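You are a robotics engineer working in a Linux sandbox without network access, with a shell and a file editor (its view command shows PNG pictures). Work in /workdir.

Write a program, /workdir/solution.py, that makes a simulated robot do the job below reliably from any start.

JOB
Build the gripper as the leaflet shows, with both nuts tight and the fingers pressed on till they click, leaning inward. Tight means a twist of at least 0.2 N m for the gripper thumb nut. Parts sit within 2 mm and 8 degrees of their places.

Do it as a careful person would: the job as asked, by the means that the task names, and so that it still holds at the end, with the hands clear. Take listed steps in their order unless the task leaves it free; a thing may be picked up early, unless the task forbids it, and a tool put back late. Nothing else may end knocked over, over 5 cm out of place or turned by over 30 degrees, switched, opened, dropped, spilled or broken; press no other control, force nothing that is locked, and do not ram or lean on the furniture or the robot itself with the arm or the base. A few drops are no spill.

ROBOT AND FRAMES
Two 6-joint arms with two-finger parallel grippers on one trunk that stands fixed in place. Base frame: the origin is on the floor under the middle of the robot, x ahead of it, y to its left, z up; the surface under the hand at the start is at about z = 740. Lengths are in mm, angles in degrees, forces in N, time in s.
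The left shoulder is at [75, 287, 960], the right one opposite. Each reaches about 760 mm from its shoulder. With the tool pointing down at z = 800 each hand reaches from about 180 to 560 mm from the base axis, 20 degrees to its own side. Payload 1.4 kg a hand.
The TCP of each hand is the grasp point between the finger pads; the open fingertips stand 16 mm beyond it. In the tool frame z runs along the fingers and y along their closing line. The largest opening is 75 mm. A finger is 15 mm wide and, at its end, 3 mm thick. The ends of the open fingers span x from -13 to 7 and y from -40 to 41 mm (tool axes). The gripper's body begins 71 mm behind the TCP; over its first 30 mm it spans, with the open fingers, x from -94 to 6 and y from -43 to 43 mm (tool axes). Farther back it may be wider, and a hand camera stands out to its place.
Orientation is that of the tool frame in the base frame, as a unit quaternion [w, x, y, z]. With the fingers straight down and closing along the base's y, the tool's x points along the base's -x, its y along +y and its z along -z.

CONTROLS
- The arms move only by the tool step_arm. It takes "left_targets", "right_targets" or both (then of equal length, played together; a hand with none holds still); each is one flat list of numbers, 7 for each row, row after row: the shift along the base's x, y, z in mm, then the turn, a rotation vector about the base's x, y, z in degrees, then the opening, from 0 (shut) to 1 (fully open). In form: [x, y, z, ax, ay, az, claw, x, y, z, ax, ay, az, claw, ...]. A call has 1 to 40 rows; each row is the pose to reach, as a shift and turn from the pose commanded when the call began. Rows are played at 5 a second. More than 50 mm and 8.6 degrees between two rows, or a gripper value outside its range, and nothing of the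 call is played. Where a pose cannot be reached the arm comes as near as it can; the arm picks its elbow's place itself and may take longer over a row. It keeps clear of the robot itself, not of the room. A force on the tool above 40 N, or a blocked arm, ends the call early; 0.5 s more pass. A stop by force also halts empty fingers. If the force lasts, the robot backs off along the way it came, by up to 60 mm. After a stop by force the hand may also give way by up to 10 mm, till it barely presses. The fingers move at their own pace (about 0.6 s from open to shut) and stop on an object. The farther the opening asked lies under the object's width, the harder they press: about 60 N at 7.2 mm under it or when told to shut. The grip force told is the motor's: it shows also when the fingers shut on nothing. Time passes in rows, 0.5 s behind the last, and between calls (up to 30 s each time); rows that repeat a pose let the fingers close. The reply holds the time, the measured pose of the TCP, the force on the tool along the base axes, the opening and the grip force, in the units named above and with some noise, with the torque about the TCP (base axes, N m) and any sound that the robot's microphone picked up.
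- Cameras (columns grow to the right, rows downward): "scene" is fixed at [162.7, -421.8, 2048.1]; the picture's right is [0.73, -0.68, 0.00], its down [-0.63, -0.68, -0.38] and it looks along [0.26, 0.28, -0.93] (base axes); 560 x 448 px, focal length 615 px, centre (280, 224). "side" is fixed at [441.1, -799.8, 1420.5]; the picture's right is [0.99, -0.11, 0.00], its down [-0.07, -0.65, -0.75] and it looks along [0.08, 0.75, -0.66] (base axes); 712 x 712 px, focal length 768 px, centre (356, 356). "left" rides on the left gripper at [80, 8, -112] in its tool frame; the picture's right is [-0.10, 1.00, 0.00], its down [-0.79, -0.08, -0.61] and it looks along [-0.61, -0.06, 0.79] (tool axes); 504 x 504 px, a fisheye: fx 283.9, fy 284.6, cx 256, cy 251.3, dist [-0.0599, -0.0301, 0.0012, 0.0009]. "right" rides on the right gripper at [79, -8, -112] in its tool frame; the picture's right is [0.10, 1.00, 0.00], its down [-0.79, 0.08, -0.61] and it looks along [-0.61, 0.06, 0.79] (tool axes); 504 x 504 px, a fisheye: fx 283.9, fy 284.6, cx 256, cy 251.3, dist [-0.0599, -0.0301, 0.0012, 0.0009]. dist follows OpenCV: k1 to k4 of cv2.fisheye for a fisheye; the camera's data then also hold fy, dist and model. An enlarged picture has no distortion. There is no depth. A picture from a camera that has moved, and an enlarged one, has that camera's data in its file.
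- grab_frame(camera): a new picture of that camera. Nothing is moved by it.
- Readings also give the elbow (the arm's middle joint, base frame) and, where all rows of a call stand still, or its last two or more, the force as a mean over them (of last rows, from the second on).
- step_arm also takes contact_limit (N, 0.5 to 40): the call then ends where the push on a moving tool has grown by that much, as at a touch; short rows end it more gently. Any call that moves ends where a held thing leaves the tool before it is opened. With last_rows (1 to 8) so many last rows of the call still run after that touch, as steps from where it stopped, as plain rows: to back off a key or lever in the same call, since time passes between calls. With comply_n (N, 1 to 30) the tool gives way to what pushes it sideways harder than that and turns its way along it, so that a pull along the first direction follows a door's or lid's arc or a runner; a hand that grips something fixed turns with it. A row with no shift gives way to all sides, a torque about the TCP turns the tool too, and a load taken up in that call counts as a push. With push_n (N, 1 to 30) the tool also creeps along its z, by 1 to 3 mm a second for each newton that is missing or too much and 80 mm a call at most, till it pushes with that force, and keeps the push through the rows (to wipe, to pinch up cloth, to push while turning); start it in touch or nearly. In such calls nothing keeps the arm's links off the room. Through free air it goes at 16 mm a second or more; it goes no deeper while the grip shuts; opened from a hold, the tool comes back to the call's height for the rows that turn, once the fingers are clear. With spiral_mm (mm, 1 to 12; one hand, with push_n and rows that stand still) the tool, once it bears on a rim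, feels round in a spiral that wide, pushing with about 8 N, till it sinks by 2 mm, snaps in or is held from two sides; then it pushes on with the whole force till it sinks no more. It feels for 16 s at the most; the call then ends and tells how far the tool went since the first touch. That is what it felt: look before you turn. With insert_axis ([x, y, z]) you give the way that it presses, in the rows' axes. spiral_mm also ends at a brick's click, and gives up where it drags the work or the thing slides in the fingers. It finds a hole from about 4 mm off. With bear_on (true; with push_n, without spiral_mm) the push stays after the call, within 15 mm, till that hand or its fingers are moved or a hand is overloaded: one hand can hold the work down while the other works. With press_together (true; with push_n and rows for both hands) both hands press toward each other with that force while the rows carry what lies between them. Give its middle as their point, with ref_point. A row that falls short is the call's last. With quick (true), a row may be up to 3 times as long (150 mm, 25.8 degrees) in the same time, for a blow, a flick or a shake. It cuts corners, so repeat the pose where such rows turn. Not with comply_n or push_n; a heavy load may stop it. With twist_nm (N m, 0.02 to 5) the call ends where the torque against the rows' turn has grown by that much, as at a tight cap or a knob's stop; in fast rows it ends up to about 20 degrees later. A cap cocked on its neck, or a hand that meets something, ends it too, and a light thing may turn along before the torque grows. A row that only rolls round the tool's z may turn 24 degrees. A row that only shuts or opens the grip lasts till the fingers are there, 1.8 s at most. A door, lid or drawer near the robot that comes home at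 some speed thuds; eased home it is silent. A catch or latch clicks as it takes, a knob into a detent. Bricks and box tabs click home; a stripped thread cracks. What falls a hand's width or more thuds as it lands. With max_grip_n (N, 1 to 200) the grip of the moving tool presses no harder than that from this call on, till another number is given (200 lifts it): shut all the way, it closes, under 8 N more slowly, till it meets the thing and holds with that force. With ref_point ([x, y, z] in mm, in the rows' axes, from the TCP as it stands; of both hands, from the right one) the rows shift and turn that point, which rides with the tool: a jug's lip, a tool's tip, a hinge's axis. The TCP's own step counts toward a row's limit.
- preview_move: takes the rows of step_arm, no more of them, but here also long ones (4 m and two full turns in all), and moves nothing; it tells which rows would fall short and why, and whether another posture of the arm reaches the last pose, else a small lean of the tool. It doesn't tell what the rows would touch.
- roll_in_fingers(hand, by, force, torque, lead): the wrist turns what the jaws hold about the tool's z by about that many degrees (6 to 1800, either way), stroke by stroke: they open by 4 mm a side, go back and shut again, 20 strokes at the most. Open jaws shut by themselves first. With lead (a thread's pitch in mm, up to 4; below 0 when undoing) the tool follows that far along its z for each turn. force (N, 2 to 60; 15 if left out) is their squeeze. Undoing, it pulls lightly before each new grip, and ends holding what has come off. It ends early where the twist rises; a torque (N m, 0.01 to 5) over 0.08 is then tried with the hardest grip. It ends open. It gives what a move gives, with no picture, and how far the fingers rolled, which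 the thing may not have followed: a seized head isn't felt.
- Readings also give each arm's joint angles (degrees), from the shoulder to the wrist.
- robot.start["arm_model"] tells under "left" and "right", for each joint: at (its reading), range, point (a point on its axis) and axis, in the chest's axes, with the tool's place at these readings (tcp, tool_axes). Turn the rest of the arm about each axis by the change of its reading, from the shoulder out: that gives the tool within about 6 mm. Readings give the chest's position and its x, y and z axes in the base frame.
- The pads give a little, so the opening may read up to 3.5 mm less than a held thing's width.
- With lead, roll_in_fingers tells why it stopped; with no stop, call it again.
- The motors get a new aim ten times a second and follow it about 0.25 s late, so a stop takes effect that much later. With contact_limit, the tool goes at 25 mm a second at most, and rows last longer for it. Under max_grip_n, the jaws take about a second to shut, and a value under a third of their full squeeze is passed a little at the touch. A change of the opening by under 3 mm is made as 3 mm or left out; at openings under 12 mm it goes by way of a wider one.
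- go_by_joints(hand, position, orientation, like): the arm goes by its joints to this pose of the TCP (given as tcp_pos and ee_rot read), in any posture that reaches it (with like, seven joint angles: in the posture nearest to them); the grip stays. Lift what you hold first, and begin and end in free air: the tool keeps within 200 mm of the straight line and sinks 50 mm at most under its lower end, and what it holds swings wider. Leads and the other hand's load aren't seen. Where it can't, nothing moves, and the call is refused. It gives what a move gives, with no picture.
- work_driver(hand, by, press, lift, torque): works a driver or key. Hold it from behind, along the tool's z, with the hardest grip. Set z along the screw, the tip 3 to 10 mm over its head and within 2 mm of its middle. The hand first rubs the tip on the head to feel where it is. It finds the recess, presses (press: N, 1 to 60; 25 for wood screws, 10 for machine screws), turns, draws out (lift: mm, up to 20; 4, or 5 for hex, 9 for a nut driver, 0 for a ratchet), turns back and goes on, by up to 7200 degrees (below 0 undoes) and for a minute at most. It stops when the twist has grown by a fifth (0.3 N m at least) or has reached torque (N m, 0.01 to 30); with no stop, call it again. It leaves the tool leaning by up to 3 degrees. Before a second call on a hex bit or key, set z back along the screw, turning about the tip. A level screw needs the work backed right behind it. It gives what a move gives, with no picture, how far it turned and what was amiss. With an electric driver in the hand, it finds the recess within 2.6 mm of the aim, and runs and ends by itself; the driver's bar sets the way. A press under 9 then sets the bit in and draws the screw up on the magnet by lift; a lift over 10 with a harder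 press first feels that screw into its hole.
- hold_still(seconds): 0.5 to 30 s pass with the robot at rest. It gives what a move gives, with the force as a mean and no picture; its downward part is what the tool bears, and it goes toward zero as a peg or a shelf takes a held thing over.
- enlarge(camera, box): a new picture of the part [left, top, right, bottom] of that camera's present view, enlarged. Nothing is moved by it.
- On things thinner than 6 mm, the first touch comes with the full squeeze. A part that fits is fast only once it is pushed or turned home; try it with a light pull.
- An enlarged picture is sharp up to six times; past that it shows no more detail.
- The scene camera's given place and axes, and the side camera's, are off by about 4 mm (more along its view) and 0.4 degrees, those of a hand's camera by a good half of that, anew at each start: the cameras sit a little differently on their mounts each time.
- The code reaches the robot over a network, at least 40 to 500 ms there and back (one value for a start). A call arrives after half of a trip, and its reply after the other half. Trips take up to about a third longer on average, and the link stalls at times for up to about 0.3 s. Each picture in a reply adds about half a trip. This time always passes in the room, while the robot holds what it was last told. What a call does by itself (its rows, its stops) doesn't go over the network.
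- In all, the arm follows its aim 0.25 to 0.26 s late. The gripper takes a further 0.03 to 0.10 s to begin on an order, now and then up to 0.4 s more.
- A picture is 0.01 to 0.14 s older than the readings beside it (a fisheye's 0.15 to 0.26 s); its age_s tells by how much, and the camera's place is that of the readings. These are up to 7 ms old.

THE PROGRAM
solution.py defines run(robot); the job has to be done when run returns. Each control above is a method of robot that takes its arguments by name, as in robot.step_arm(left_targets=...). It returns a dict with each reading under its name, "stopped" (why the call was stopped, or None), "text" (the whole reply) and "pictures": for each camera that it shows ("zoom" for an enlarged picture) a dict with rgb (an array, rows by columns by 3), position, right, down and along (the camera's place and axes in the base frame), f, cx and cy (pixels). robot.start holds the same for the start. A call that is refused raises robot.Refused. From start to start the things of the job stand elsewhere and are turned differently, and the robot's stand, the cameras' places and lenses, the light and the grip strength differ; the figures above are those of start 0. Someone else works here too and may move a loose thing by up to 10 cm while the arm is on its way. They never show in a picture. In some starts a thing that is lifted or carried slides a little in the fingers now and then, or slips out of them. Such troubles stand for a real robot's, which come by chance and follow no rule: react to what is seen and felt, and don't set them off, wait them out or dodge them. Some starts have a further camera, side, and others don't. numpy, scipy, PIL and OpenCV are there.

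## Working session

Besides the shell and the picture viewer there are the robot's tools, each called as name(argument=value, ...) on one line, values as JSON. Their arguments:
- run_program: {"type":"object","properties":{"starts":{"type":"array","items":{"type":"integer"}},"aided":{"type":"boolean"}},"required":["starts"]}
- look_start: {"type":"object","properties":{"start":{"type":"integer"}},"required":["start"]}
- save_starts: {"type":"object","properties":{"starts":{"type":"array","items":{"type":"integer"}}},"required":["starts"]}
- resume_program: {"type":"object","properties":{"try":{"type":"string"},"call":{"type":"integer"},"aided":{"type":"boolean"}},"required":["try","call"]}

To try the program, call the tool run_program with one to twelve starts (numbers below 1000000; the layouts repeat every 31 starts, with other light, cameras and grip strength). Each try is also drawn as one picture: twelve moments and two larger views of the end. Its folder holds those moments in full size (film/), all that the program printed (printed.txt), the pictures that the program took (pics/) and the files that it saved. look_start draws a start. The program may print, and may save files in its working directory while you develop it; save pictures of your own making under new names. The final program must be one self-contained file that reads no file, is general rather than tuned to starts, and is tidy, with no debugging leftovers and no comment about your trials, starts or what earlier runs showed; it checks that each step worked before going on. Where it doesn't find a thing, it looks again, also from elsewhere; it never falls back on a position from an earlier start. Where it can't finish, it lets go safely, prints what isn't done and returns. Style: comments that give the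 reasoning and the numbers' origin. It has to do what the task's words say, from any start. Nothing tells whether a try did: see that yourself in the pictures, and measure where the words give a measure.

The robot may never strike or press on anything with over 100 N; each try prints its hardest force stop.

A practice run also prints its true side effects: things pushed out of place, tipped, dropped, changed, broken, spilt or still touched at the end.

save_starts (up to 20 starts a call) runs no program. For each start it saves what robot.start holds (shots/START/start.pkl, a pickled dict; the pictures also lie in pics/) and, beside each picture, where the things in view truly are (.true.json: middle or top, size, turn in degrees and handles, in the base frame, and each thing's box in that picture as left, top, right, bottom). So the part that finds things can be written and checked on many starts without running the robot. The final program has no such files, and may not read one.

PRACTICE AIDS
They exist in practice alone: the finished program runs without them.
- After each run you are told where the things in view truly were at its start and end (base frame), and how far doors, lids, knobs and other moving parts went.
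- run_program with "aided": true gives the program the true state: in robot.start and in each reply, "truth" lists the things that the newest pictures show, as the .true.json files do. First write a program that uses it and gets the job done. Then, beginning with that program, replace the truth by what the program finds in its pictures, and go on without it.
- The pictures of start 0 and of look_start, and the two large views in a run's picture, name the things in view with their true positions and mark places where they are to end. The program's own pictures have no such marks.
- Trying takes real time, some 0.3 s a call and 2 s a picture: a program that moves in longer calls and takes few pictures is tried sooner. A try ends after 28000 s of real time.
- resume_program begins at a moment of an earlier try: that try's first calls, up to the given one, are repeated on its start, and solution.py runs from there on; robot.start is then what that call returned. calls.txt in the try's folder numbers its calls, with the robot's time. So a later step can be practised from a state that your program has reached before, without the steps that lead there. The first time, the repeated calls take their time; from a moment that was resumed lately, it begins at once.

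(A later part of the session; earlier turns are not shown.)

```bash
cd /workdir; cat src/k_skill.py
```

```text
from j_plan import *
# ---------------------------------------------------------------------------------------------
# Skills: look, pick up, put down, fit in
# ---------------------------------------------------------------------------------------------
LEAST_QUALITY = 0.42      # a part that is there gets 0.46 or more, bare ground under 0.3
HARDEST_GRIP = 200
SLIDING = {"slider": 0, "finger": 0, "tip": 8}      # the parts that run, and how far inside their post
POSTS_WAY = (17.5, 36.0)      # where the sliders' posts can stand, from the body's middle
PINION_RADIUS = 12.0      # of its pitch circle
# Where an opening may be, in mm from where it is seen: along the camera's view, and across it.
TRIALS = np.array(list(product(np.linspace(-3, 3, 31), repeat=2)))


def in_axes(place, matrix):
    """A 6 x 6 matrix that is given in the axes of that pose, in the room's axes."""
    axes = carried(pose(turn=place[:3, :3]))
    return axes @ matrix @ axes.T


def corners_of(thing, grow=0.0):
    shape = thing.shape
    return apply(thing.pose, shape.middle + (shape.half + grow) * list(product((-1, 1), repeat=3)))


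def doubt_between(scene, arm, thing):
    """One sigma in mm of where the thing is, as the hand's camera sees it."""
    rates = scene.relation(arm.camera, thing)[1][:3]
    return float(np.sqrt(np.linalg.eigvalsh(rates @ scene.belief.cov @ rates.T)[-1]))


def park(scene, arm):
    """Out to its own side, clear of the other arm's work and of the scene camera's view."""
    if norm(gap(arm.pose, arm.parked)[:3]) > 40:
        travel(scene, arm, arm.parked)


def spot(scene, arm, thing, stray=None, least=0.3):
    """Measures a thing that lies loose."""
    margin = min(3 * doubt_between(scene, arm, thing), 40) + (6 if stray is None else 16)
    picture = arm.zoom(corners_of(thing, margin))
    if not scene.measure(arm.camera, [picture], thing, scene.children(thing), stray, least):
        thing.distrust()
        raise NotSeen(f"the {thing.name} isn't where it was")


def check_grip(scene, arm, thing, picture=None):
    """Measures how the thing lies in the jaws. It can only have slid along the pads."""
    slide = thing.in_own_axes(in_axes(arm.pose, doubts(3, 0.05, 3, 0.3, 6, 0.3)), arm.pose[:3, 3])
    picture = picture or arm.zoom(corners_of(thing, 8))
    if not scene.measure(arm.camera, [picture], thing, stray=slide):
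        raise NotSeen(f"the {thing.name} isn't seen in the jaws")


def grip(scene, transfer):
    arm, thing = transfer.arm, transfer.thing
    park(scene, arm.other)

    def tool():
        return thing.pose @ transfer.alike @ transfer.grasp

    opening = best_opening(tool(), transfer.width, scene.obstacles(thing))[0]
    out = way_out(tool())
    beside = corners_of(thing)[:, 2].max() - lowest(tool(), opening)[0]
    travel(scene, arm, within_reach(arm, shifted(tool(), out * (beside + 22))), opening)
    spot(scene, arm, thing, thing.sliding(6, 8), LEAST_QUALITY)
    # A pitch of the tool lowers one jaw, the more so the wider they are apart.
    margin, give = (opening - transfer.width) / 2, min(3, 70 / transfer.width)
    for height in (beside + 5, 6)[:1 + (beside > 12)]:
        arm.approach(tool(), height, margin / 4, out, give)
        spot(scene, arm, thing)
    arm.approach(tool(), 3, 0.7, out, give)
    if arm.lower(tool(), 11, way=out, give=give):
        is_short = arm.miss(tool(), out)[0] > 1.5
        arm.ease()
        if is_short:
            thing.distrust()
            raise Trouble(f"the jaws didn't get down beside the {thing.name}")
    arm.settle()
    arm.shut(thing.kind.force)
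    # The pads square the thing up and centre it; of a lean they may take out any share.
    held = thing.pose @ transfer.alike
    tool_now = arm.pose
    pinch, axis = apply(held, transfer.pinch), held[:3, :3] @ transfer.axis
    axis = axis * np.sign(axis @ tool_now[:3, 1])
    squaring = np.degrees(np.cross(axis, tool_now[:3, 1])) @ tool_now[:3, :3]
    lean = abs(squaring[0])
    if not -4.5 < arm.width - transfer.width < 1.4 + 0.4 * lean:
        thing.distrust()
        raise Trouble(f"the jaws shut to {arm.width:.1f} mm on the {thing.name}")
    held = turned(held, tool_now[:3, :3] @ (squaring * [0.5, 0, 1]), pinch)
    held = shifted(held, tool_now[:3, 1] * ((tool_now[:3, 3] - pinch) @ tool_now[:3, 1]))
    to_thing = carried(pose(pinch - held[:3, 3], tool_now[:3, :3]))
    thing.hand_over(arm, held, to_thing @ np.diag([1, 0, 1, 0.3, 1, 0]) @ np.linalg.inv(to_thing),
                    to_thing @ doubts(0.25, 0.15, 0.25, 0.4 + lean / 2, 1.0, 0.4) @ to_thing.T)
    arm.held_width, arm.load, arm.point = arm.width, thing.kind.mass, thing.local[:3, 3]


def lift(scene, arm, thing):
    """Straight up till it is free, also of the body's studs."""
    for _ in range(4):
        rise(arm, 30)
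        check_grip(scene, arm, thing)
        if thing is scene.body or clearance([(thing.shape, thing.pose)], [(scene.body.shape, scene.body.pose)]) > 4:
            break


def rise(arm, by):
    start = arm.pose
    out = way_out(start)
    # A rising tool is drawn some 3 mm toward the shoulder, so the first steps are steered.
    for height in (4, 10, 18):
        if height < by:
            tool = shifted(start, out * height)
            arm.nudge(tool, arm.miss(tool, out)[0], out, give=1)
    arm.glide(within_reach(arm, shifted(start, out * by)))


def let_go(arm, opening, height):
    arm.open(opening)
    rise(arm, height)


def release(scene, arm, thing, parent, place, kept, doubt):
    """Lets go of the thing, which comes to rest at that place, and rises clear of it."""
    opening = best_opening(arm.pose, arm.held_width + 1, scene.obstacles(thing))[0]
    beside = corners_of(thing)[:, 2].max() - lowest(arm.pose, opening)[0]
    thing.hand_over(parent, place, kept, doubt)
    let_go(arm, opening, beside + 20)


def resting(thing, place, floor):
    """The pose in which a thing that is let go at this place comes to lie."""
    kind = thing.kind
    ups = np.vstack([(rest @ kind.alike)[:, 2, :3] for rest in kind.rests])
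    up = place[:3, :3] @ ups[(ups @ place[2, :3]).argmax()]
    corners = apply(place, thing.shape.corners)
    foot = corners[corners[:, 2] < corners[:, 2].min() + 0.5].mean(0)
    place = turned(place, unit(np.cross(up, Z)) * angle_between(up, Z), foot)
    return shifted(place, Z * (floor - apply(place, thing.shape.corners)[:, 2].min()))


def set_down(scene, arm, thing, place):
    """On the mat."""
    def tool():
        held = place @ inv(thing.local)
        ends, backs = lowest(held, arm.width + 8)
        under = min(apply(place, thing.shape.corners)[:, 2].min(), ends - 1, backs - 4)
        return shifted(held, Z * (MAT_Z - under))

    travel(scene, arm, shifted(tool(), Z * 25), pace=0.8)
    check_grip(scene, arm, thing)
    arm.approach(tool(), 6, 1.5)
    if not arm.lower(shifted(tool(), 1.5 * Z), 9, play=1):
        arm.lower(shifted(tool(), -6 * Z), 4.5, play=1)
    arm.ease()
    lies = resting(thing, thing.pose, MAT_Z)
    release(scene, arm, thing, None, lies, np.diag([1, 1, 0, 0, 0, 1]), doubts(1, 1, 0.05, 0.05, 0.05, 2))
    spot(scene, arm, thing, thing.sliding(5, 10), LEAST_QUALITY)


def put_aside(scene, arm, thing):
    """On a free spot of the mat, by feel alone: it may not lie in the jaws as it is thought to."""
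    lift_by = top_of_body(scene) + 15 - corners_of(thing)[:, 2].min()
    if thing is not scene.body and norm((thing.pose - scene.body.pose)[:2, 3]) < 170 and lift_by > 0:
        rise(arm, lift_by)
    here = arm.pose
    under = here[2, 3] - min(apply(thing.pose, thing.shape.corners)[:, 2].min(), lowest(here, arm.width + 8)[0])
    tools = np.array([level(*spot, MAT_Z + under, yaw) @ pose(turn=here[:3, :3])
                      for spot in free_spots(scene, thing) for yaw in range(-180, 180, 20)])
    if not len(tools):
        raise Trouble(f"there is no room on the mat for the {thing.name}")
    costs = (arm.strain(tools) + 100 * grazes(scene, thing, tools)
             + [norm(gap(here, tool) * [1, 1, 0, 2, 2, 2]) / 100 for tool in tools])
    tool = tools[costs.argmin()]
    travel(scene, arm, shifted(tool, Z * 35), pace=0.8)
    arm.lower(shifted(tool, -5 * Z), 8, 3, 1.5)
    arm.ease()


def top_of_body(scene):
    return max(corners_of(t)[:, 2].max() for t in (scene.body, *scene.children(scene.body)))


def running(part):
    """How a built-in part moves, in its own axes, when the sliders run outward by a mm."""
    if part.name == "pinion":
        return np.r_[0, 0, 0, 0, 0, np.degrees(1 / PINION_RADIUS)]
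    return np.r_[part.local[0, :3] * np.sign(part.local[0, 3]) * (part.name in SLIDING), 0, 0, 0]


def may_run(part, mm):
    return mm ** 2 * np.outer(*[running(part)] * 2)


def movers(scene):
    return [part for part in scene.children(scene.body) if part.name in SLIDING]


def blur_movers(scene, mm):
    """The pinion links the sliders, but for some backlash: a push on one runs both, with all that
    stands on them."""
    way = np.zeros(len(scene.belief.mean))
    for part in movers(scene):
        way[part.span] = running(part)
        part.blur(may_run(part, mm / 2))
    scene.belief.cov += mm ** 2 * np.outer(way, way)


def run_movers(scene, mm):
    """Notes that they have run outward: all by so much, or each by its own amount."""
    parts = movers(scene)
    for part, by in zip(parts, np.broadcast_to(mm, len(parts))):
        part.nominal = shifted(part.nominal, X * by * np.sign(part.local[0, 3]))


def seek_movers(scene, arm, picture):
    """Looks for all of them together, along the whole of their way."""
    parts, to_camera = movers(scene), inv(arm.camera.pose)
    where = to_camera @ scene.body.pose
    screens = [(shape, to_camera @ place) for shape, place in scene.screens(arm.camera, *parts)]
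    spread = 0.6 * picture.focal[0] / (to_camera @ parts[-1].pose)[2, 3]
    sides = np.sign([part.local[0, 3] for part in parts])
    posts = np.array([abs(part.local[0, 3]) + SLIDING[part.name] for part in parts])

    def score(runs):
        placed = [(part.shape, shifted(part.local, X * mm)) for part, mm in zip(parts, sides * runs)]
        edges = Edges(picture, where, placed, screens, most=150)
        found = edges.match(where, spread)[2].sum() if len(edges) else 0.0
        return found / (len(edges) + 15) - 0.004 * np.abs(runs).mean()

    runs = max((post - posts for post in np.arange(*POSTS_WAY, 0.8)), key=score)
    note("RUN", posts, "best", (posts + runs)[0], score(runs), "stay", score(0 * runs), np.array([score(post - posts) for post in np.arange(*POSTS_WAY, 0.8)]))
    if score(runs) > score(0 * runs) + 0.04:
        run_movers(scene, runs)


def see_body(scene, arm):
    """Measures what is built so far and stands fast, and then each part that can still move.
    Tells if the body is seen."""
    body = scene.body
    parts = scene.children(body)
    picture = arm.zoom(np.vstack([apply(t.pose, t.shape.corners) for t in (body, *parts)]))
    fast = [part for part in parts if part.name not in SLIDING]
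    if not scene.measure(arm.camera, [picture], body, fast, body.sliding(5, 5), LEAST_QUALITY, loose=0.05):
        return False
    if any(part.name == "cover" for part in parts):
        seek_movers(scene, arm, picture)
        blur_movers(scene, 0.6)
        for part in reversed(movers(scene)):
            scene.measure(arm.camera, [picture], part, least=0.4, loose=0.05)
        return True
    for part in parts:
        if part.name in ("slider", "pinion"):
            # A slider that lies bare in its guide gets a quality of 0.57 or more.
            stray = may_run(part, 2) + doubts(0.8, 0.8, 0.5, 1, 1, 1) * (part.name == "slider")
            fit = scene.measure(arm.camera, [picture], part, stray=stray, least=0.5, loose=0.05)
            if not fit and part.name == "slider" and fit.count > 150:
                part.lose()
                raise NotSeen("a slider has left its guide")
    return True


def survey_body(scene, arm):
    if not see_body(scene, arm):
        scene.body.lose()
        raise NotSeen("the body isn't where it was")


def sight(scene, arm, thing, seat, mouth):
    """Measures the held thing and its mate in one picture. mouth is where they meet."""
    body, mate = scene.body, seat.mate
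    points = np.vstack([corners_of(thing, 4), mouth + 26 * np.array(list(product((-1, 1), repeat=3)))])
    picture = arm.zoom(points)
    check_grip(scene, arm, thing, picture)
    if thing.name == "frame":
        # It hides all of the body but its near end and the stud's top, which shows through the hole.
        ends = [apply(body.pose, [[side * STUD_X, 0, 88], [side * 76, 0, 8]]) for side in (1, -1)]
        picture = arm.zoom(min(ends, key=lambda end: norm(end - arm.camera.pose[:3, 3])))
        scene.measure(arm.camera, [picture], thing)
    scene.measure(arm.camera, [picture], body, scene.children(body), loose=0.1 * (mate is not body))
    if mate.name in SLIDING:
        blur_movers(scene, 0.3)
    if mate is not body:
        scene.measure(arm.camera, [picture], mate)
    if thing.name == "slider":
        pinion = seat.built("pinion")
        scene.measure(arm.camera, [picture], pinion, stray=may_run(pinion, 0.7))


def line_up(scene, arm, thing, seat):
    """Brings the held thing just over its mate."""
    def tool(height):
        return shifted(seat.pose @ inv(thing.local), Z * height)

    # From beside the seat the held thing hides little, and two lines of sight give the height.
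    entry, aside = seat.entry, unit(tool(0)[:3, 1] * [1, 1, 0])
    aside = min((aside, -aside), key=lambda way: arm.strain(shifted(tool(entry + 30), 55 * way)))
    over = max(top_of_body(scene) - seat.pose[2, 3], entry) + 24
    travel(scene, arm, within_reach(arm, shifted(tool(over), 55 * aside)), pace=0.8)
    survey_body(scene, arm)
    check_grip(scene, arm, thing)
    arm.glide(tool(over))
    for height, within in ((16, 1.5), (7, 0.8)):
        arm.approach(tool(entry - 2), height, within)
        sight(scene, arm, thing, seat, seat.pose[:3, 3] + Z * entry)
    arm.approach(tool(entry - 2), 4.5, 0.5)


def height_after_touch(scene, arm, thing, seat):
    """Looks how far the held thing is over its seat. A touch may have shifted it and the body."""
    thing.blur(thing.in_own_axes(in_axes(arm.pose, doubts(0.4, 0.05, 0.8, 0.3, 1.5, 0.3)), arm.pose[:3, 3]))
    scene.body.blur(scene.body.sliding(0.3, 0.3))
    if seat.mate.name in SLIDING:
        see_body(scene, arm)
    sight(scene, arm, thing, seat, thing.pose[:3, 3])
    note("touched", thing.name, gap(seat.pose, thing.pose))
    return seat.miss(thing)[2]


def sink(arm, by):
    """Down by so much, or as far as a light push takes it, where the mate guides the held thing."""
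    inside = shifted(arm.pose, -Z * by)
    if not arm.lower(shifted(inside, 2 * Z), 10, 3.5, 0.5, give=0):
        arm.lower(shifted(inside, -4 * Z), 5, play=0.5, give=0)


def slip_in(scene, arm, thing, seat, free):
    """Lowers the lined-up thing with a light push till it is deep enough; the push stays. Where it
    catches it is wiggled. A part that bears on another can't be steered, so if that is no use it is
    lifted a little and tried where the opening is then likeliest."""
    view = thing.pose[:3, 3] - arm.camera.pose[:3, 3]
    axes = unit(np.array([view * [1, 1, 0], np.cross(Z, view)]))
    height, expected, odds = seat.entry, np.zeros(2), np.ones(len(TRIALS))
    for number in range(6):
        trial = TRIALS[np.argmax(odds * np.exp(-0.5 * np.sum(((TRIALS - expected) / [1.1, 0.7]) ** 2, 1)))]
        place = turned(seat.pose, Z * 0.5 * (number > 2) * (-1) ** number, seat.pose[:3, 3])
        tool = shifted(place @ inv(thing.local), trial @ axes + Z * height)
        if number:
            arm.relax(free)
            arm.back_off(tool, 2.5)
            arm.approach(tool, 2, 0.4, give=1.5)
        is_in = not arm.lower(shifted(tool, -min(3.5, height) * Z), 6.5, give=1.5)
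        for wiggles in range(3):
            if is_in:
                sink(arm, seat.miss(thing)[2])
            height = height_after_touch(scene, arm, thing, seat)
            # A loose fit that jams in the jaws near its end drops home once it is let go.
            may_drop = not seat.push and seat.guides(thing) and height < min(10, seat.entry - 6)
            if height < seat.enough or may_drop and number + wiggles:
                return True
            miss = seat.miss(thing)
            sunk = arm.wiggle()
            note("wiggled", thing.name, sunk, seat.miss(thing))
            is_in = sunk > 2
            if not is_in:
                break
        for tried, share in ((axes @ miss, 0.8), (trial, 0.4)):
            odds *= 1 - share * np.exp(-np.sum((TRIALS - tried) ** 2, 1) / 0.6)
        # If it seems to bear on its mate too low, it is nearer to the camera than it seems.
        if -3 < height - seat.entry < 2:
            expected[0] = 0.7 * (height - seat.entry + 0.4) * (view @ axes[0]) / view[2]
    return False


def fit_in(scene, arm, thing, seat):
    """Tells the lead of the joints' aim at which the hand bears on nothing."""
    for _ in range(3):
        if not seat.guides(thing):
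            line_up(scene, arm, thing, seat)
        free = arm.lead
        if slip_in(scene, arm, thing, seat, free):
            return free
        arm.relax(free)
        rise(arm, seat.entry + 20 - seat.miss(thing)[2])
    raise Trouble(f"the {thing.name} doesn't go in")


def press_home(arm, most, has_clicked):
    """Pushes harder and harder, keeping the tool upright, till it clicks or most N are reached."""
    start = arm.pose
    arm.shut(HARDEST_GRIP)
    for _ in range(25):
        was_home = has_clicked()
        arm.nudge(start, 4)
        note("press", arm.force[2], gap(start, arm.pose), arm.width)
        if was_home or arm.force[2] > most:
            break


def note(*words):
    pass
```

```bash
cd /workdir; cat src/i_scene.py src/f_belief.py; cat dev.py
```

```text
from h_grasp import *
# ---------------------------------------------------------------------------------------------
# The things on the table, and how they are measured with a camera
# ---------------------------------------------------------------------------------------------
KIT = {"body": 1, "servo": 1, "spacer": 2, "frame": 1, "pinion": 1, "slider": 2, "cover": 1, "nut": 2,
       "finger": 2, "tip": 2}
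TRAY_FLOOR = 4.0
RIM = Shape([box(-120, 120, -125, 125, 0, 12)], [box(-116, 116, -121, 121, -1, 13)], pitch=4)
# In the right tray the cover lies on two rails, 8 mm over the floor.
RAILS_Y, RAILS_HIGH = 72.0, 8.0
RAILS = Shape([box(x - 3, x + 3, RAILS_Y - 27, RAILS_Y + 27, 4, 4 + RAILS_HIGH) for x in (-50, 50)], pitch=4)
# Room kept free round the leaflet, which leans back 30 degrees behind the trays, and the robot's stand.
KEEP_OUT = [(Shape([Solid([[x, y, z] for x, z in ((688, 740), (900, 740), (900, 1105))
                           for y in (-600, 600)])], pitch=60), np.eye(4)),
            (Shape([box(-100, STAND_X, -600, 600, 700, STAND_Z)], pitch=60), np.eye(4))]
WALL = Shape([box(0, 900, 0, 50, 0, 600)], pitch=60)


class NotSeen(Trouble):
    pass


class Thing(Frame):
    """A part or a tray. Its parent is None (it lies loose), an arm, or the body it is built into."""

    def __init__(self, belief, name):
        super().__init__(belief, None, np.eye(4), np.eye(6))
        self.name, self.shape, self.kind = name, SHAPES[name], KINDS.get(name)
        self.is_lost, self.is_doubted = True, False
        # Blur and shading shift its outline by some 0.2 mm, alike in picture after picture. So it
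        # looks nearer or farther than it is by a share, which is an unknown too.
        self.swell_doubt = doubts(0.2 / self.shape.half.mean())
        self.swell = belief.add(self.swell_doubt)

    def hand_over(self, *arguments):
        super().hand_over(*arguments)
        self.is_doubted = False
        self.belief.fade(self.swell, 0.6, (1 - 0.6 ** 2) * self.swell_doubt)

    def sliding(self, mm, degrees):
        """The doubt of a thing that lies flat: it may be shifted and turned, but not tipped."""
        is_spinning = self.kind and self.kind.is_round and self.name != "pinion"
        axes = carried(pose(turn=self.pose[:3, :3].T))
        doubt = axes @ doubts(mm, mm, 0.05, 0.05, 0.05, degrees) @ axes.T
        return doubt * np.outer(*[[1, 1, 1, 1, 1, 0.001 if is_spinning else 1]] * 2) + 1e-6 * np.eye(6)

    def lay(self, place, mm, degrees):
        self.put(None, place, np.eye(6))
        self.put(None, place, self.sliding(mm, degrees))
        self.is_lost = False

    def lose(self):
        self.put(None, self.pose, np.eye(6))
        self.is_lost = True

    def distrust(self):
        """A loose thing is to be looked for anew; one that is built in gets a second chance."""
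        if self.parent is None or self.is_doubted:
            self.lose()
        self.is_doubted = True


class Scene:
    def __init__(self, robot):
        self.robot, self.belief = robot, Belief()
        self.arms = [Arm(robot, hand, self.belief) for hand in ("left", "right")]
        self.arms[0].other, self.arms[1].other = self.arms[::-1]
        self.onlookers = [Onlooker(robot, name, self.belief)
                          for name in ("scene", "side") if name in robot.start["pictures"]]
        self.trays = [Thing(self.belief, "tray") for _ in range(2)]
        self.middle = None      # the y halfway between the trays, as they stand at first
        self.kit = [Thing(self.belief, name) for name, count in KIT.items() for _ in range(count)]
        self.body, self.seats = self.kit[0], {}

    @property
    def things(self):
        """The parts whose places are known."""
        return [thing for thing in self.kit if not thing.is_lost]

    @property
    def lost(self):
        return [thing for thing in self.kit if thing.is_lost]

    def children(self, parent):
        return [thing for thing in self.things if thing.parent is parent]

    def shapes_of(self, thing, place):
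        """A thing and what is built into it as a list of (shape, pose), were it at that place."""
        return [(thing.shape, place)] + [(t.shape, place @ t.local) for t in self.children(thing)]

    @property
    def fixtures(self):
        """A wall stands 600 mm to the left of the trays' middle."""
        return KEEP_OUT + [(WALL, level(0, self.middle + 585, MAT_Z))]

    def floor(self, point, name=None):
        """The height of what a loose thing lies on there."""
        if name == "cover" and norm(apply(inv(self.trays[1].pose), point)[:2] - [0, RAILS_Y]) < 30:
            return MAT_Z + TRAY_FLOOR + RAILS_HIGH
        for tray in self.trays:
            if np.all(np.abs(apply(inv(tray.pose), point)[:2]) < tray.shape.half[:2]):
                return MAT_Z + TRAY_FLOOR
        return MAT_Z

    def obstacles(self, *but):
        things = [thing for thing in self.kit if not thing.is_lost or thing is self.body]
        return ([(thing.shape, thing.pose) for thing in things if thing not in but]
                + [(RIM, tray.pose) for tray in self.trays] + [(RAILS, self.trays[1].pose)] + self.fixtures)

    def relation(self, camera, thing):
        """The pose in which the thing's middle seems to lie in the camera's frame, and its rates."""
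        at = thing.pose @ pose(thing.shape.middle)
        where, rates = inv(camera.pose) @ at, thing.rates(at) - camera.rates(at)
        rates[:3, thing.swell] = (where[:3, 3] @ where[:3, :3])[:, None]
        return shifted(where, where[:3, 3] * self.belief.mean[thing.swell]), rates

    def screens(self, camera, *but):
        """All that may hide some things from a camera. Squeezed pads give, so the jaws then stand
        wider apart than they read."""
        arm = camera.parent
        return ([(thing.shape, thing.pose) for thing in self.things if thing not in but]
                + (hand_shapes(arm.pose, arm.width + 3 * bool(arm.held_width))[:-1] if arm else []))

    def measure(self, camera, pictures, thing, company=(), stray=None, least=0.3, loose=0.0):
        """Fits a thing, with others that keep their places to it within loose mm, and learns from
        that. stray is the doubt of a jump that it may have made. The fit is false if it is poor."""
        where, rates = self.relation(camera, thing)
        to_middle = inv(thing.pose @ pose(thing.shape.middle))
        parts = [(t.shape, to_middle @ t.pose) for t in (thing, *company)]
        screens = [(shape, where @ to_middle @ place) for shape, place in self.screens(camera, thing, *company)]
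        # The shapes are true to about 0.12 mm, which a small thing turns into much doubt about its
        # distance and its angles.
        error = 0.12 + loose
        size = max(norm(apply(place, shape.middle)) + shape.radius for shape, place in parts)
        view = unit(inv(where)[:3, 3])
        noise = block_diag(error ** 2 * (np.eye(3) + np.outer(view, view) * (norm(where[:3, 3]) / size / 2) ** 2),
                           np.degrees(error / size) ** 2 * np.eye(3))
        doubt = rates @ self.belief.cov @ rates.T + noise
        fit = locate(pictures, where, parts, screens, doubt, np.zeros(3))
        jumped = False
        if stray is not None:
            wider = doubt + rates[:, thing.span] @ stray @ rates[:, thing.span].T
            other = locate(pictures, where, parts, screens, wider, np.zeros(3))
            jumped = other.quality > fit.quality + 0.03 + 3 / max(other.count, 1)
            fit = other if jumped else fit
        fit.is_accepted = fit.quality >= least and fit.count >= 12
        if fit:
            if jumped:
                thing.blur(stray)
            self.belief.learn(lambda: self.relation(camera, thing), noise, fit)
        return fit

    def calibrate_mount(self, arm):
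        """Finds how the hand's camera sits, from the ends of the open jaws in its pictures."""
        ends = Frame(self.belief, arm, pose(JAW_POINT), 1e-9 * np.eye(6))
        ends.shape, ends.swell = Shape([box(-1, 1, -1, 1, -1, 1)]), self.belief.add(doubts(0.001))
        jaws = [(shape, pose(Y * side * arm.width / 2 - JAW_POINT)) for side, shape in JAW_OUTLINES.items()]
        pictures = [arm.zoom(apply(arm.pose, [[0, side * arm.width / 2, z] for z in (0, 20)])) for side in (-1, 1)]
        where, rates = self.relation(arm.camera, ends)
        noise = doubts(0.1, 0.1, 0.15, 0.3, 0.3, 0.3)
        doubt = rates @ self.belief.cov @ rates.T + noise
        # One jaw alone tells little of the distance, so the search begins at several.
        fits = [locate(pictures, shifted(where, mm * unit(where[:3, 3])), jaws, [], doubt, np.zeros(3))
                for mm in (-8, -4, 0, 4, 8)]
        fit = max(fits, key=lambda fit: fit.quality)
        note("MOUNT", arm.hand, [round(f.quality, 2) for f in fits], gap(np.eye(4), inv(where) @ fit.where))
        arm.is_calibrated = fit.quality > 0.62
        if arm.is_calibrated:
            self.belief.learn(lambda: self.relation(arm.camera, ends), noise, fit)


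def note(*words):
    pass
from e_kin import *
# ---------------------------------------------------------------------------------------------
# What is known only roughly (the arms' flaws, the cameras' mounts, the things' places) is held in
# one extended Kalman filter, so that every picture improves all that it bears on.
# ---------------------------------------------------------------------------------------------
class Belief:
    def __init__(self):
        self.mean, self.cov = np.zeros(0), np.zeros((0, 0))

    def add(self, doubt):
        """Makes room for more unknowns and tells where they are."""
        first = len(self.mean)
        self.mean, self.cov = np.r_[self.mean, np.zeros(len(doubt))], block_diag(self.cov, doubt)
        return slice(first, len(self.mean))

    def fade(self, span, kept, doubt):
        """Some unknowns have drifted: a share of their values is kept, and doubt is added."""
        kept = np.broadcast_to(kept, len(doubt))
        self.mean[span] *= kept
        self.cov[span] *= kept[:, None]
        self.cov[:, span] *= kept
        self.cov[span, span] += doubt

    def replace(self, span, rates, doubt):
        """Some unknowns give way to new ones, which depend on all the old ones by these rates."""
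        shared = rates @ self.cov
        self.cov[span], self.cov[:, span] = shared, shared.T
        self.cov[span, span] = shared @ rates.T + doubt
        self.mean[span] = 0

    def learn(self, relation, noise, fit):
        """Takes in a fit. relation() gives the expected pose in the camera's frame and its rates."""
        before = self.mean.copy()
        for _ in range(3):
            where, rates = relation()
            doubt = rates @ self.cov @ rates.T + noise
            gain = self.cov @ np.linalg.solve(doubt, rates).T
            miss = gap(np.eye(4), inv(where) @ fit.where)
            self.mean = before + gain @ (miss + rates @ (self.mean - before))
        left = np.linalg.inv(np.linalg.inv(doubt) + fit.information)
        self.cov = self.cov - gain @ (doubt - left) @ gain.T
        self.cov = (self.cov + self.cov.T) / 2


class Frame:
    """A pose that rides with a parent (None: the room) and is known within some doubt."""

    def __init__(self, belief, parent, local, doubt):
        self.belief, self.span = belief, belief.add(doubt)
        self.parent, self.nominal = parent, local

    def put(self, parent, local, doubt):
        self.parent, self.nominal = parent, local
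        self.belief.fade(self.span, 0.0, doubt)

    def hand_over(self, parent, place, kept, doubt):
        """It now lies at that place of the room and rides with another parent. kept maps its old
        error against that parent to the new one, and doubt is added, both in the room's axes."""
        axes = carried(pose(turn=place[:3, :3]))
        rates = self.rates(place) - (parent.rates(place) if parent else 0)
        self.belief.replace(self.span, axes.T @ kept @ axes @ rates, axes.T @ doubt @ axes)
        self.parent, self.nominal = parent, inv(parent.pose) @ place if parent else place

    def in_own_axes(self, doubt, about):
        """A doubt that is given in the room's axes, with its turns about a point of the room."""
        rates = carried(inv(self.pose) @ pose(about))
        return rates @ doubt @ rates.T

    def blur(self, doubt):
        self.belief.fade(self.span, 1.0, doubt)

    @property
    def local(self):
        return self.nominal @ displaced(self.belief.mean[self.span])

    @property
    def pose(self):
        return self.parent.pose @ self.local if self.parent else self.local

    def rates(self, at):
        """How a frame that rides with this one, and now lies at that pose, moves with the unknowns."""
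        out = self.parent.rates(at) if self.parent else np.zeros((6, len(self.belief.mean)))
        out[:, self.span] += carried(inv(at) @ self.pose)
        return out


"""Development harness: logging, overlays, checkpoints."""
import sys, os, time, pickle, traceback
os.environ.setdefault('OMP_NUM_THREADS','1'); os.environ.setdefault('OPENBLAS_NUM_THREADS','1')
sys.path.insert(0,'/workdir/src'); sys.path.insert(0,'/workdir')
import importlib, glob
MODS=[importlib.import_module(os.path.basename(f)[:-3]) for f in sorted(glob.glob('/workdir/src/[a-z]_*.py'))]
globals().update({k:v for k,v in vars(MODS[-1]).items() if not k.startswith('__')})
import truth as TR
cv2.setNumThreads(1)
np.set_printoptions(precision=2,suppress=True,linewidth=200)
STATE={'calls':0,'t0':time.time(),'pic':0,'time':0,'truth':None,'log':None}
def fmt(w):
    if isinstance(w,(float,np.floating)): return '%.2f'%w
    if isinstance(w,np.ndarray): return '['+' '.join('%.2f'%v for v in w.ravel())+']'
    return str(w)
def note(*words):
    if STATE['log'] is None: STATE['log']=open('log.txt','a')
    STATE['log'].write('%d t%.0f r%.0f '%(STATE['calls'],STATE['time'],time.time()-STATE['t0'])+' '.join(map(fmt,words))+'\n'); STATE['log'].flush()
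for m in MODS: m.note=note
class Proxy:
    def __init__(s,robot): s.__dict__['robot']=robot; s.__dict__['start']=robot.start; s.__dict__['Refused']=robot.Refused
    def __getattr__(s,name):
        f=getattr(s.robot,name)
        def call(**k):
            if STATE['calls']>=STATE.get('cap',3000): raise RuntimeError('call cap')
            r=f(**k); STATE['calls']+=1; STATE['time']=r.get('time_s',STATE['time'])
            if r.get('truth'): STATE['truth']=r['truth']
            if name in('step_arm','hold_still'):
                for line in r['text'].split('\n'):
                    if not line.startswith(("stops so far","left_","right_","chest",'time_s','stopped','left joints allow','right joints allow')) and line.strip(): note('  TEXT',line[:260])
            if r.get('stopped'): note('  STOP',r['stopped'])
            return r
        return call
def overlay(picture,where,parts,screens,name,label=''):
    im=cv2.cvtColor(picture.rgb,cv2.COLOR_RGB2BGR).copy(); e=Edges(picture,where,parts,screens)
    if len(e):
        px,_=e.project(where); sure=e.match(where,1.3)[2]
        for p,s in zip(px,sure): cv2.circle(im,tuple(int(round(v*4)) for v in p),4,(0,255,0) if s>0.3 else (255,0,255),-1,cv2.LINE_AA,2)
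    cv2.putText(im,label,(4,im.shape[0]-8),0,0.6,(0,255,255),2)
    os.makedirs('ov',exist_ok=True); cv2.imwrite('ov/%s.jpg'%name,im)
_measure=Scene.measure
def measure(self,camera,pictures,thing,company=(),stray=None,*a,**k):
    before=inv(camera.pose)@thing.pose@pose(thing.shape.middle); t=time.process_time()
    fit=_measure(self,camera,pictures,thing,company,stray,*a,**k)
    after=inv(camera.pose)@thing.pose@pose(thing.shape.middle); STATE['pic']+=1; seems=self.relation(camera,thing)[0]
    R=camera.pose[:3,:3]; g=gap(before,after); g=np.r_[R@g[:3],R@g[3:]]
    rates=self.relation(camera,thing)[1]; Rt=thing.pose[:3,:3]; sd=np.sqrt(np.diag(Rt@rates[:3]@self.belief.cov@rates[:3].T@Rt.T))
    note('  m%d'%STATE['pic'],thing.name,'+%d'%len(company),'held' if isinstance(thing.parent,Arm) else '', 'q %.2f n %d'%(fit.quality,fit.count)+('' if fit else ' NONE'),'d',g,'sd',sd,'sw %.1f%%'%(100*self.belief.mean[thing.swell][0]),'cpu %.1f'%(time.process_time()-t))
    to=inv(camera.pose); parts=[(t.shape,inv(after)@to@t.pose) for t in (thing,*company)]
    screens=[(t.shape,to@t.pose) for t in self.things if t is not thing and t not in company]
    if isinstance(camera.parent,Arm): screens+=[(s,to@p) for s,p in hand_shapes(camera.parent.pose,camera.parent.width)[:-1]]
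    overlay(pictures[0],seems,parts,[(sh,seems@inv(after)@p) for sh,p in screens],'%04d'%STATE['pic'],'%d %s %s'%(STATE['pic'],thing.name,'%.2f'%fit.quality if fit else 'NONE'))
    return fit
Scene.measure=measure
_play=Arm.play
def play(self,*a,**k):
    p_before=self.pressed; p0=self.pose; aim0=self.chain.forward(self.aim)
    try: return _play(self,*a,**k)
    finally:
        with open('joints.txt','a') as f: f.write('%d %d %.2f '%(STATE['calls'],self.side,STATE['time'])+' '.join('%.3f'%v for v in (*self.q,*self.aim,*self.reply[self.hand+'_wrist_force'],*self.reply[self.hand+'_wrist_torque']))+'\n')
        if STATE.get('verbose',True):
            p=self.pose; note('    ',self.hand[0],'at',p[:3,3],'moved',gap(p0,p),'aim+',gap(aim0,self.chain.forward(self.aim))[:3],'lead',gap(self.chain.forward(self.q),self.chain.forward(self.aim))[:3],'p %.1f'%p_before,'w %.1f'%self.width,'F',np.array(self.reply[self.hand+'_wrist_force']),'T',np.array(self.reply[self.hand+'_wrist_torque']))
Arm.play=play
class Pick(pickle.Pickler):
    def persistent_id(s,o):
        if isinstance(o,Proxy): return 'robot'
        if isinstance(o,Kind): return 'kind:'+o.name
        if isinstance(o,Shape):
            for n,sh in SHAPES.items():
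                if sh is o: return 'shape:'+n
def checkpoint(obj,label=''):
    os.makedirs('ck',exist_ok=True)
    with open('ck/%05d.pkl'%STATE['calls'],'wb') as f: Pick(f).dump((obj,{k:STATE[k] for k in('calls','pic','time')}))
    note('CHECKPOINT',STATE['calls'],label)
def restore(robot,run,call):
    class Un(pickle.Unpickler):
        def persistent_load(s,p):
            return robot if p=='robot' else KINDS[p[5:]] if p.startswith('kind:') else SHAPES[p[6:]]
    obj,st=Un(open('/workdir/runs/%s/ck/%05d.pkl'%(run,call),'rb')).load(); STATE.update(st)
    if isinstance(obj,Scene):
        for t in obj.kit+obj.trays: t.__dict__.setdefault('is_doubted',False)
        for a in obj.arms: a.__dict__.setdefault('is_at_rest',False)
        for t in obj.seats.values(): t.__dict__.setdefault('is_done',t.part is not None)
    return obj
def layout_of(robot):
    """Which of the saved layouts this start is (by the arms' start poses)."""
    best=[]
    for t in robot.start['truth']:
        if t['name']=='gripper body': c=np.array(t['centre'])
    for s in range(31):
        b=[t for t in TR.all_truth(s) if t['name']=='gripper body'][0]; best.append(norm(np.array(b['centre'])-c)+abs(wrap(b['yaw']-[t for t in robot.start['truth'] if t['name']=='gripper body'][0]['yaw'])))
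    return int(np.argmin(best))
def true_gap(thing):
    """Nearest true thing of that name against the belief."""
    best=None
    for t in STATE['truth'] or []:
        if TR.NAMES.get(t['name'])==thing.name:
            d=norm(np.array(t['centre'])-apply(thing.pose,thing.shape.middle))
            if best is None or d<best[0]: best=(d,t)
    if best: note('  TRUTH',thing.name,best[1]['centre'],'yaw',best[1]['yaw'],'tilt',best[1]['tilt'],'z',best[1]['foot_top_z'],'belief',apply(thing.pose,thing.shape.middle),'yaw',yaw_of(thing.pose),'tilt',angle_between(thing.pose[:3,2],Z))
def mark(scene,label): checkpoint(scene,label)
for m in MODS: m.mark=mark
def aided_scene(robot):
    sc=Scene(robot); s=layout_of(robot); note('layout',s)
    TR.fill(sc,TR.all_truth(s),0.6,1.0); return sc
def named(sc,name,parent=False): return [t for t in sc.things if t.name==name and (parent is False or t.parent is parent)]
def guarded(f):
    def run(robot):
        try: f(Proxy(robot))
        except Exception as e:
            note('EXC',traceback.format_exc()); print(repr(e)[:200])
        note('END'); print('calls',STATE['calls'],'real %.0f'%(time.time()-STATE['t0']),'cpu %.0f'%time.process_time())
    return run
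```

```bash
cd /workdir; grep -E " (more|stroke|NUT)" runs/039_start1068/log.txt | grep -v CHECKPOINT | cut -c1-200 | tail -70
```

```text
922 t967 r1166 NUT [-0.02 -0.04 -0.24] body [314.34 -8.93] -91.23 24.80
923 t971 r1179 stroke False 431.20 0.08 [0.30 1.40 3.40]
933 t983 r1191 NUT [-0.04 -0.08 -0.82] body [314.22 -9.00] -91.27 24.10
934 t988 r1204 stroke False 654.78 0.07 [0.20 -0.50 2.90]
943 t999 r1215 NUT [-0.05 -0.10 -1.25] body [313.94 -8.75] -91.14 24.80
944 t1004 r1228 stroke False 878.62 0.10 [4.70 3.00 2.60]
954 t1016 r1238 NUT [-0.05 -0.11 -2.12] body [314.49 -9.36] -91.28 24.30
955 t1021 r1250 stroke False 1102.56 0.15 [-1.60 -2.10 -0.30]
964 t1032 r1259 NUT [-0.06 -0.12 -2.97] body [314.32 -9.05] -91.37 24.80
965 t1037 r1270 stroke False 1326.15 0.08 [3.70 1.30 2.50]
977 t1051 r1282 NUT [-0.06 -0.14 -3.56] body [314.19 -9.51] -91.52 24.40
978 t1056 r1295 stroke False 1550.09 0.09 [3.60 2.50 1.70]
987 t1067 r1305 NUT [-0.07 -0.15 -4.53] body [314.12 -9.13] -91.38 24.60
988 t1072 r1318 stroke False 1773.45 0.07 [-2.40 -2.30 2.00]
997 t1083 r1327 NUT [-0.07 -0.15 -5.27] body [313.98 -8.92] -91.45 24.60
998 t1088 r1340 stroke False 1996.99 0.06 [2.50 0.50 4.50]
1007 t1100 r1350 NUT [-0.07 -0.15 -6.11] body [314.28 -9.25] -91.52 24.40
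1009 t1114 r1388 stroke True 2186.61 -0.06 [-2.00 -1.40 -0.20]
1019 t1126 r1400 NUT [-0.08 -0.16 -6.66] body [314.28 -9.43] -91.88 24.60
1020 t1127 r1402 more 2187.59 0.22 [-1.60 -4.10 2.00]
1021 t1128 r1404 more 2190.71 0.22 [-1.90 -3.30 0.90]
1022 t1128 r1407 more 2193.73 0.22 [-2.80 -3.10 1.70]
1023 t1129 r1409 more 2196.21 0.27 [-2.90 -4.10 1.50]
1024 t1130 r1413 more 2198.91 0.45 [2.10 0.50 1.00]
1025 t1131 r1415 more 2201.28 0.45 [-1.90 -3.70 0.50]
1026 t1132 r1417 more 2204.46 0.48 [-2.50 -5.70 0.40]
1034 t1138 r1424 NUT END [-0.10 -0.17 -6.66] 2204.46 body [313.51 -8.79] -91.86
1104 t1218 r1517 NUT [0.00 0.04 0.10] body [314.49 -7.43] -91.87 24.80
1105 t1222 r1526 stroke False 431.06 0.12 [-0.70 -1.80 3.10]
1115 t1234 r1536 NUT [0.01 0.08 -0.42] body [313.83 -7.50] -92.58 24.30
1116 t1239 r1547 stroke False 655.21 0.12 [2.80 4.40 3.80]
1125 t1250 r1557 NUT [0.02 0.10 -1.07] body [313.85 -7.43] -92.63 24.80
1126 t1255 r1568 stroke False 878.91 0.10 [4.50 6.20 4.50]
1136 t1267 r1579 NUT [0.02 0.13 -1.90] body [313.78 -7.41] -92.61 24.10
1137 t1271 r1594 stroke False 1102.77 0.07 [6.80 7.50 2.60]
1148 t1284 r1608 NUT [0.02 0.15 -2.76] body [314.04 -7.41] -92.70 24.80
1149 t1289 r1621 stroke False 1326.68 0.13 [0.80 0.10 4.00]
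1159 t1301 r1634 NUT [0.02 0.17 -3.64] body [313.87 -7.44] -92.68 24.30
1160 t1306 r1654 stroke False 1550.56 0.07 [3.80 4.80 4.50]
1170 t1318 r1668 NUT [0.02 0.18 -4.38] body [314.23 -7.68] -92.71 24.80
1171 t1323 r1686 stroke False 1774.04 0.05 [-1.60 -1.10 3.20]
1180 t1335 r1700 NUT [0.02 0.19 -5.17] body [313.99 -7.37] -92.75 24.30
1181 t1339 r1718 stroke False 1997.47 0.11 [4.00 4.00 4.50]
1190 t1351 r1735 NUT [0.01 0.20 -6.00] body [313.89 -7.39] -92.82 24.80
1193 t1368 r1796 stroke False 2219.91 0.29 [6.90 3.60 3.40]
1204 t1381 r1810 NUT [0.11 0.18 -7.21] body [296.45 -5.25] -116.79 24.80
1205 t1382 r1813 stroke True 2221.94 -0.10 [0.70 3.30 0.50]
1215 t1391 r1829 NUT [0.12 0.18 -7.06] body [295.99 -5.17] -117.69 24.80
1216 t1392 r1831 more 2223.47 0.25 [-2.30 -6.70 -0.20]
1217 t1393 r1834 more 2226.14 0.20 [-0.10 -3.60 -0.10]
1218 t1394 r1836 more 2229.40 0.24 [-1.90 -5.70 0.80]
1219 t1395 r1839 more 2232.05 0.26 [-0.80 -1.40 -0.80]
1220 t1395 r1841 more 2234.42 0.38 [-1.60 -5.70 0.20]
1221 t1396 r1843 more 2236.66 0.38 [-2.20 -5.80 -0.70]
1222 t1397 r1846 more 2239.66 0.47 [-2.20 -4.70 -0.10]
1223 t1398 r1848 more 2242.40 0.52 [-2.20 -5.90 0.00]
1231 t1404 r1857 NUT END [0.11 0.17 -6.84] 2242.40 body [295.59 -4.98] -117.85
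```

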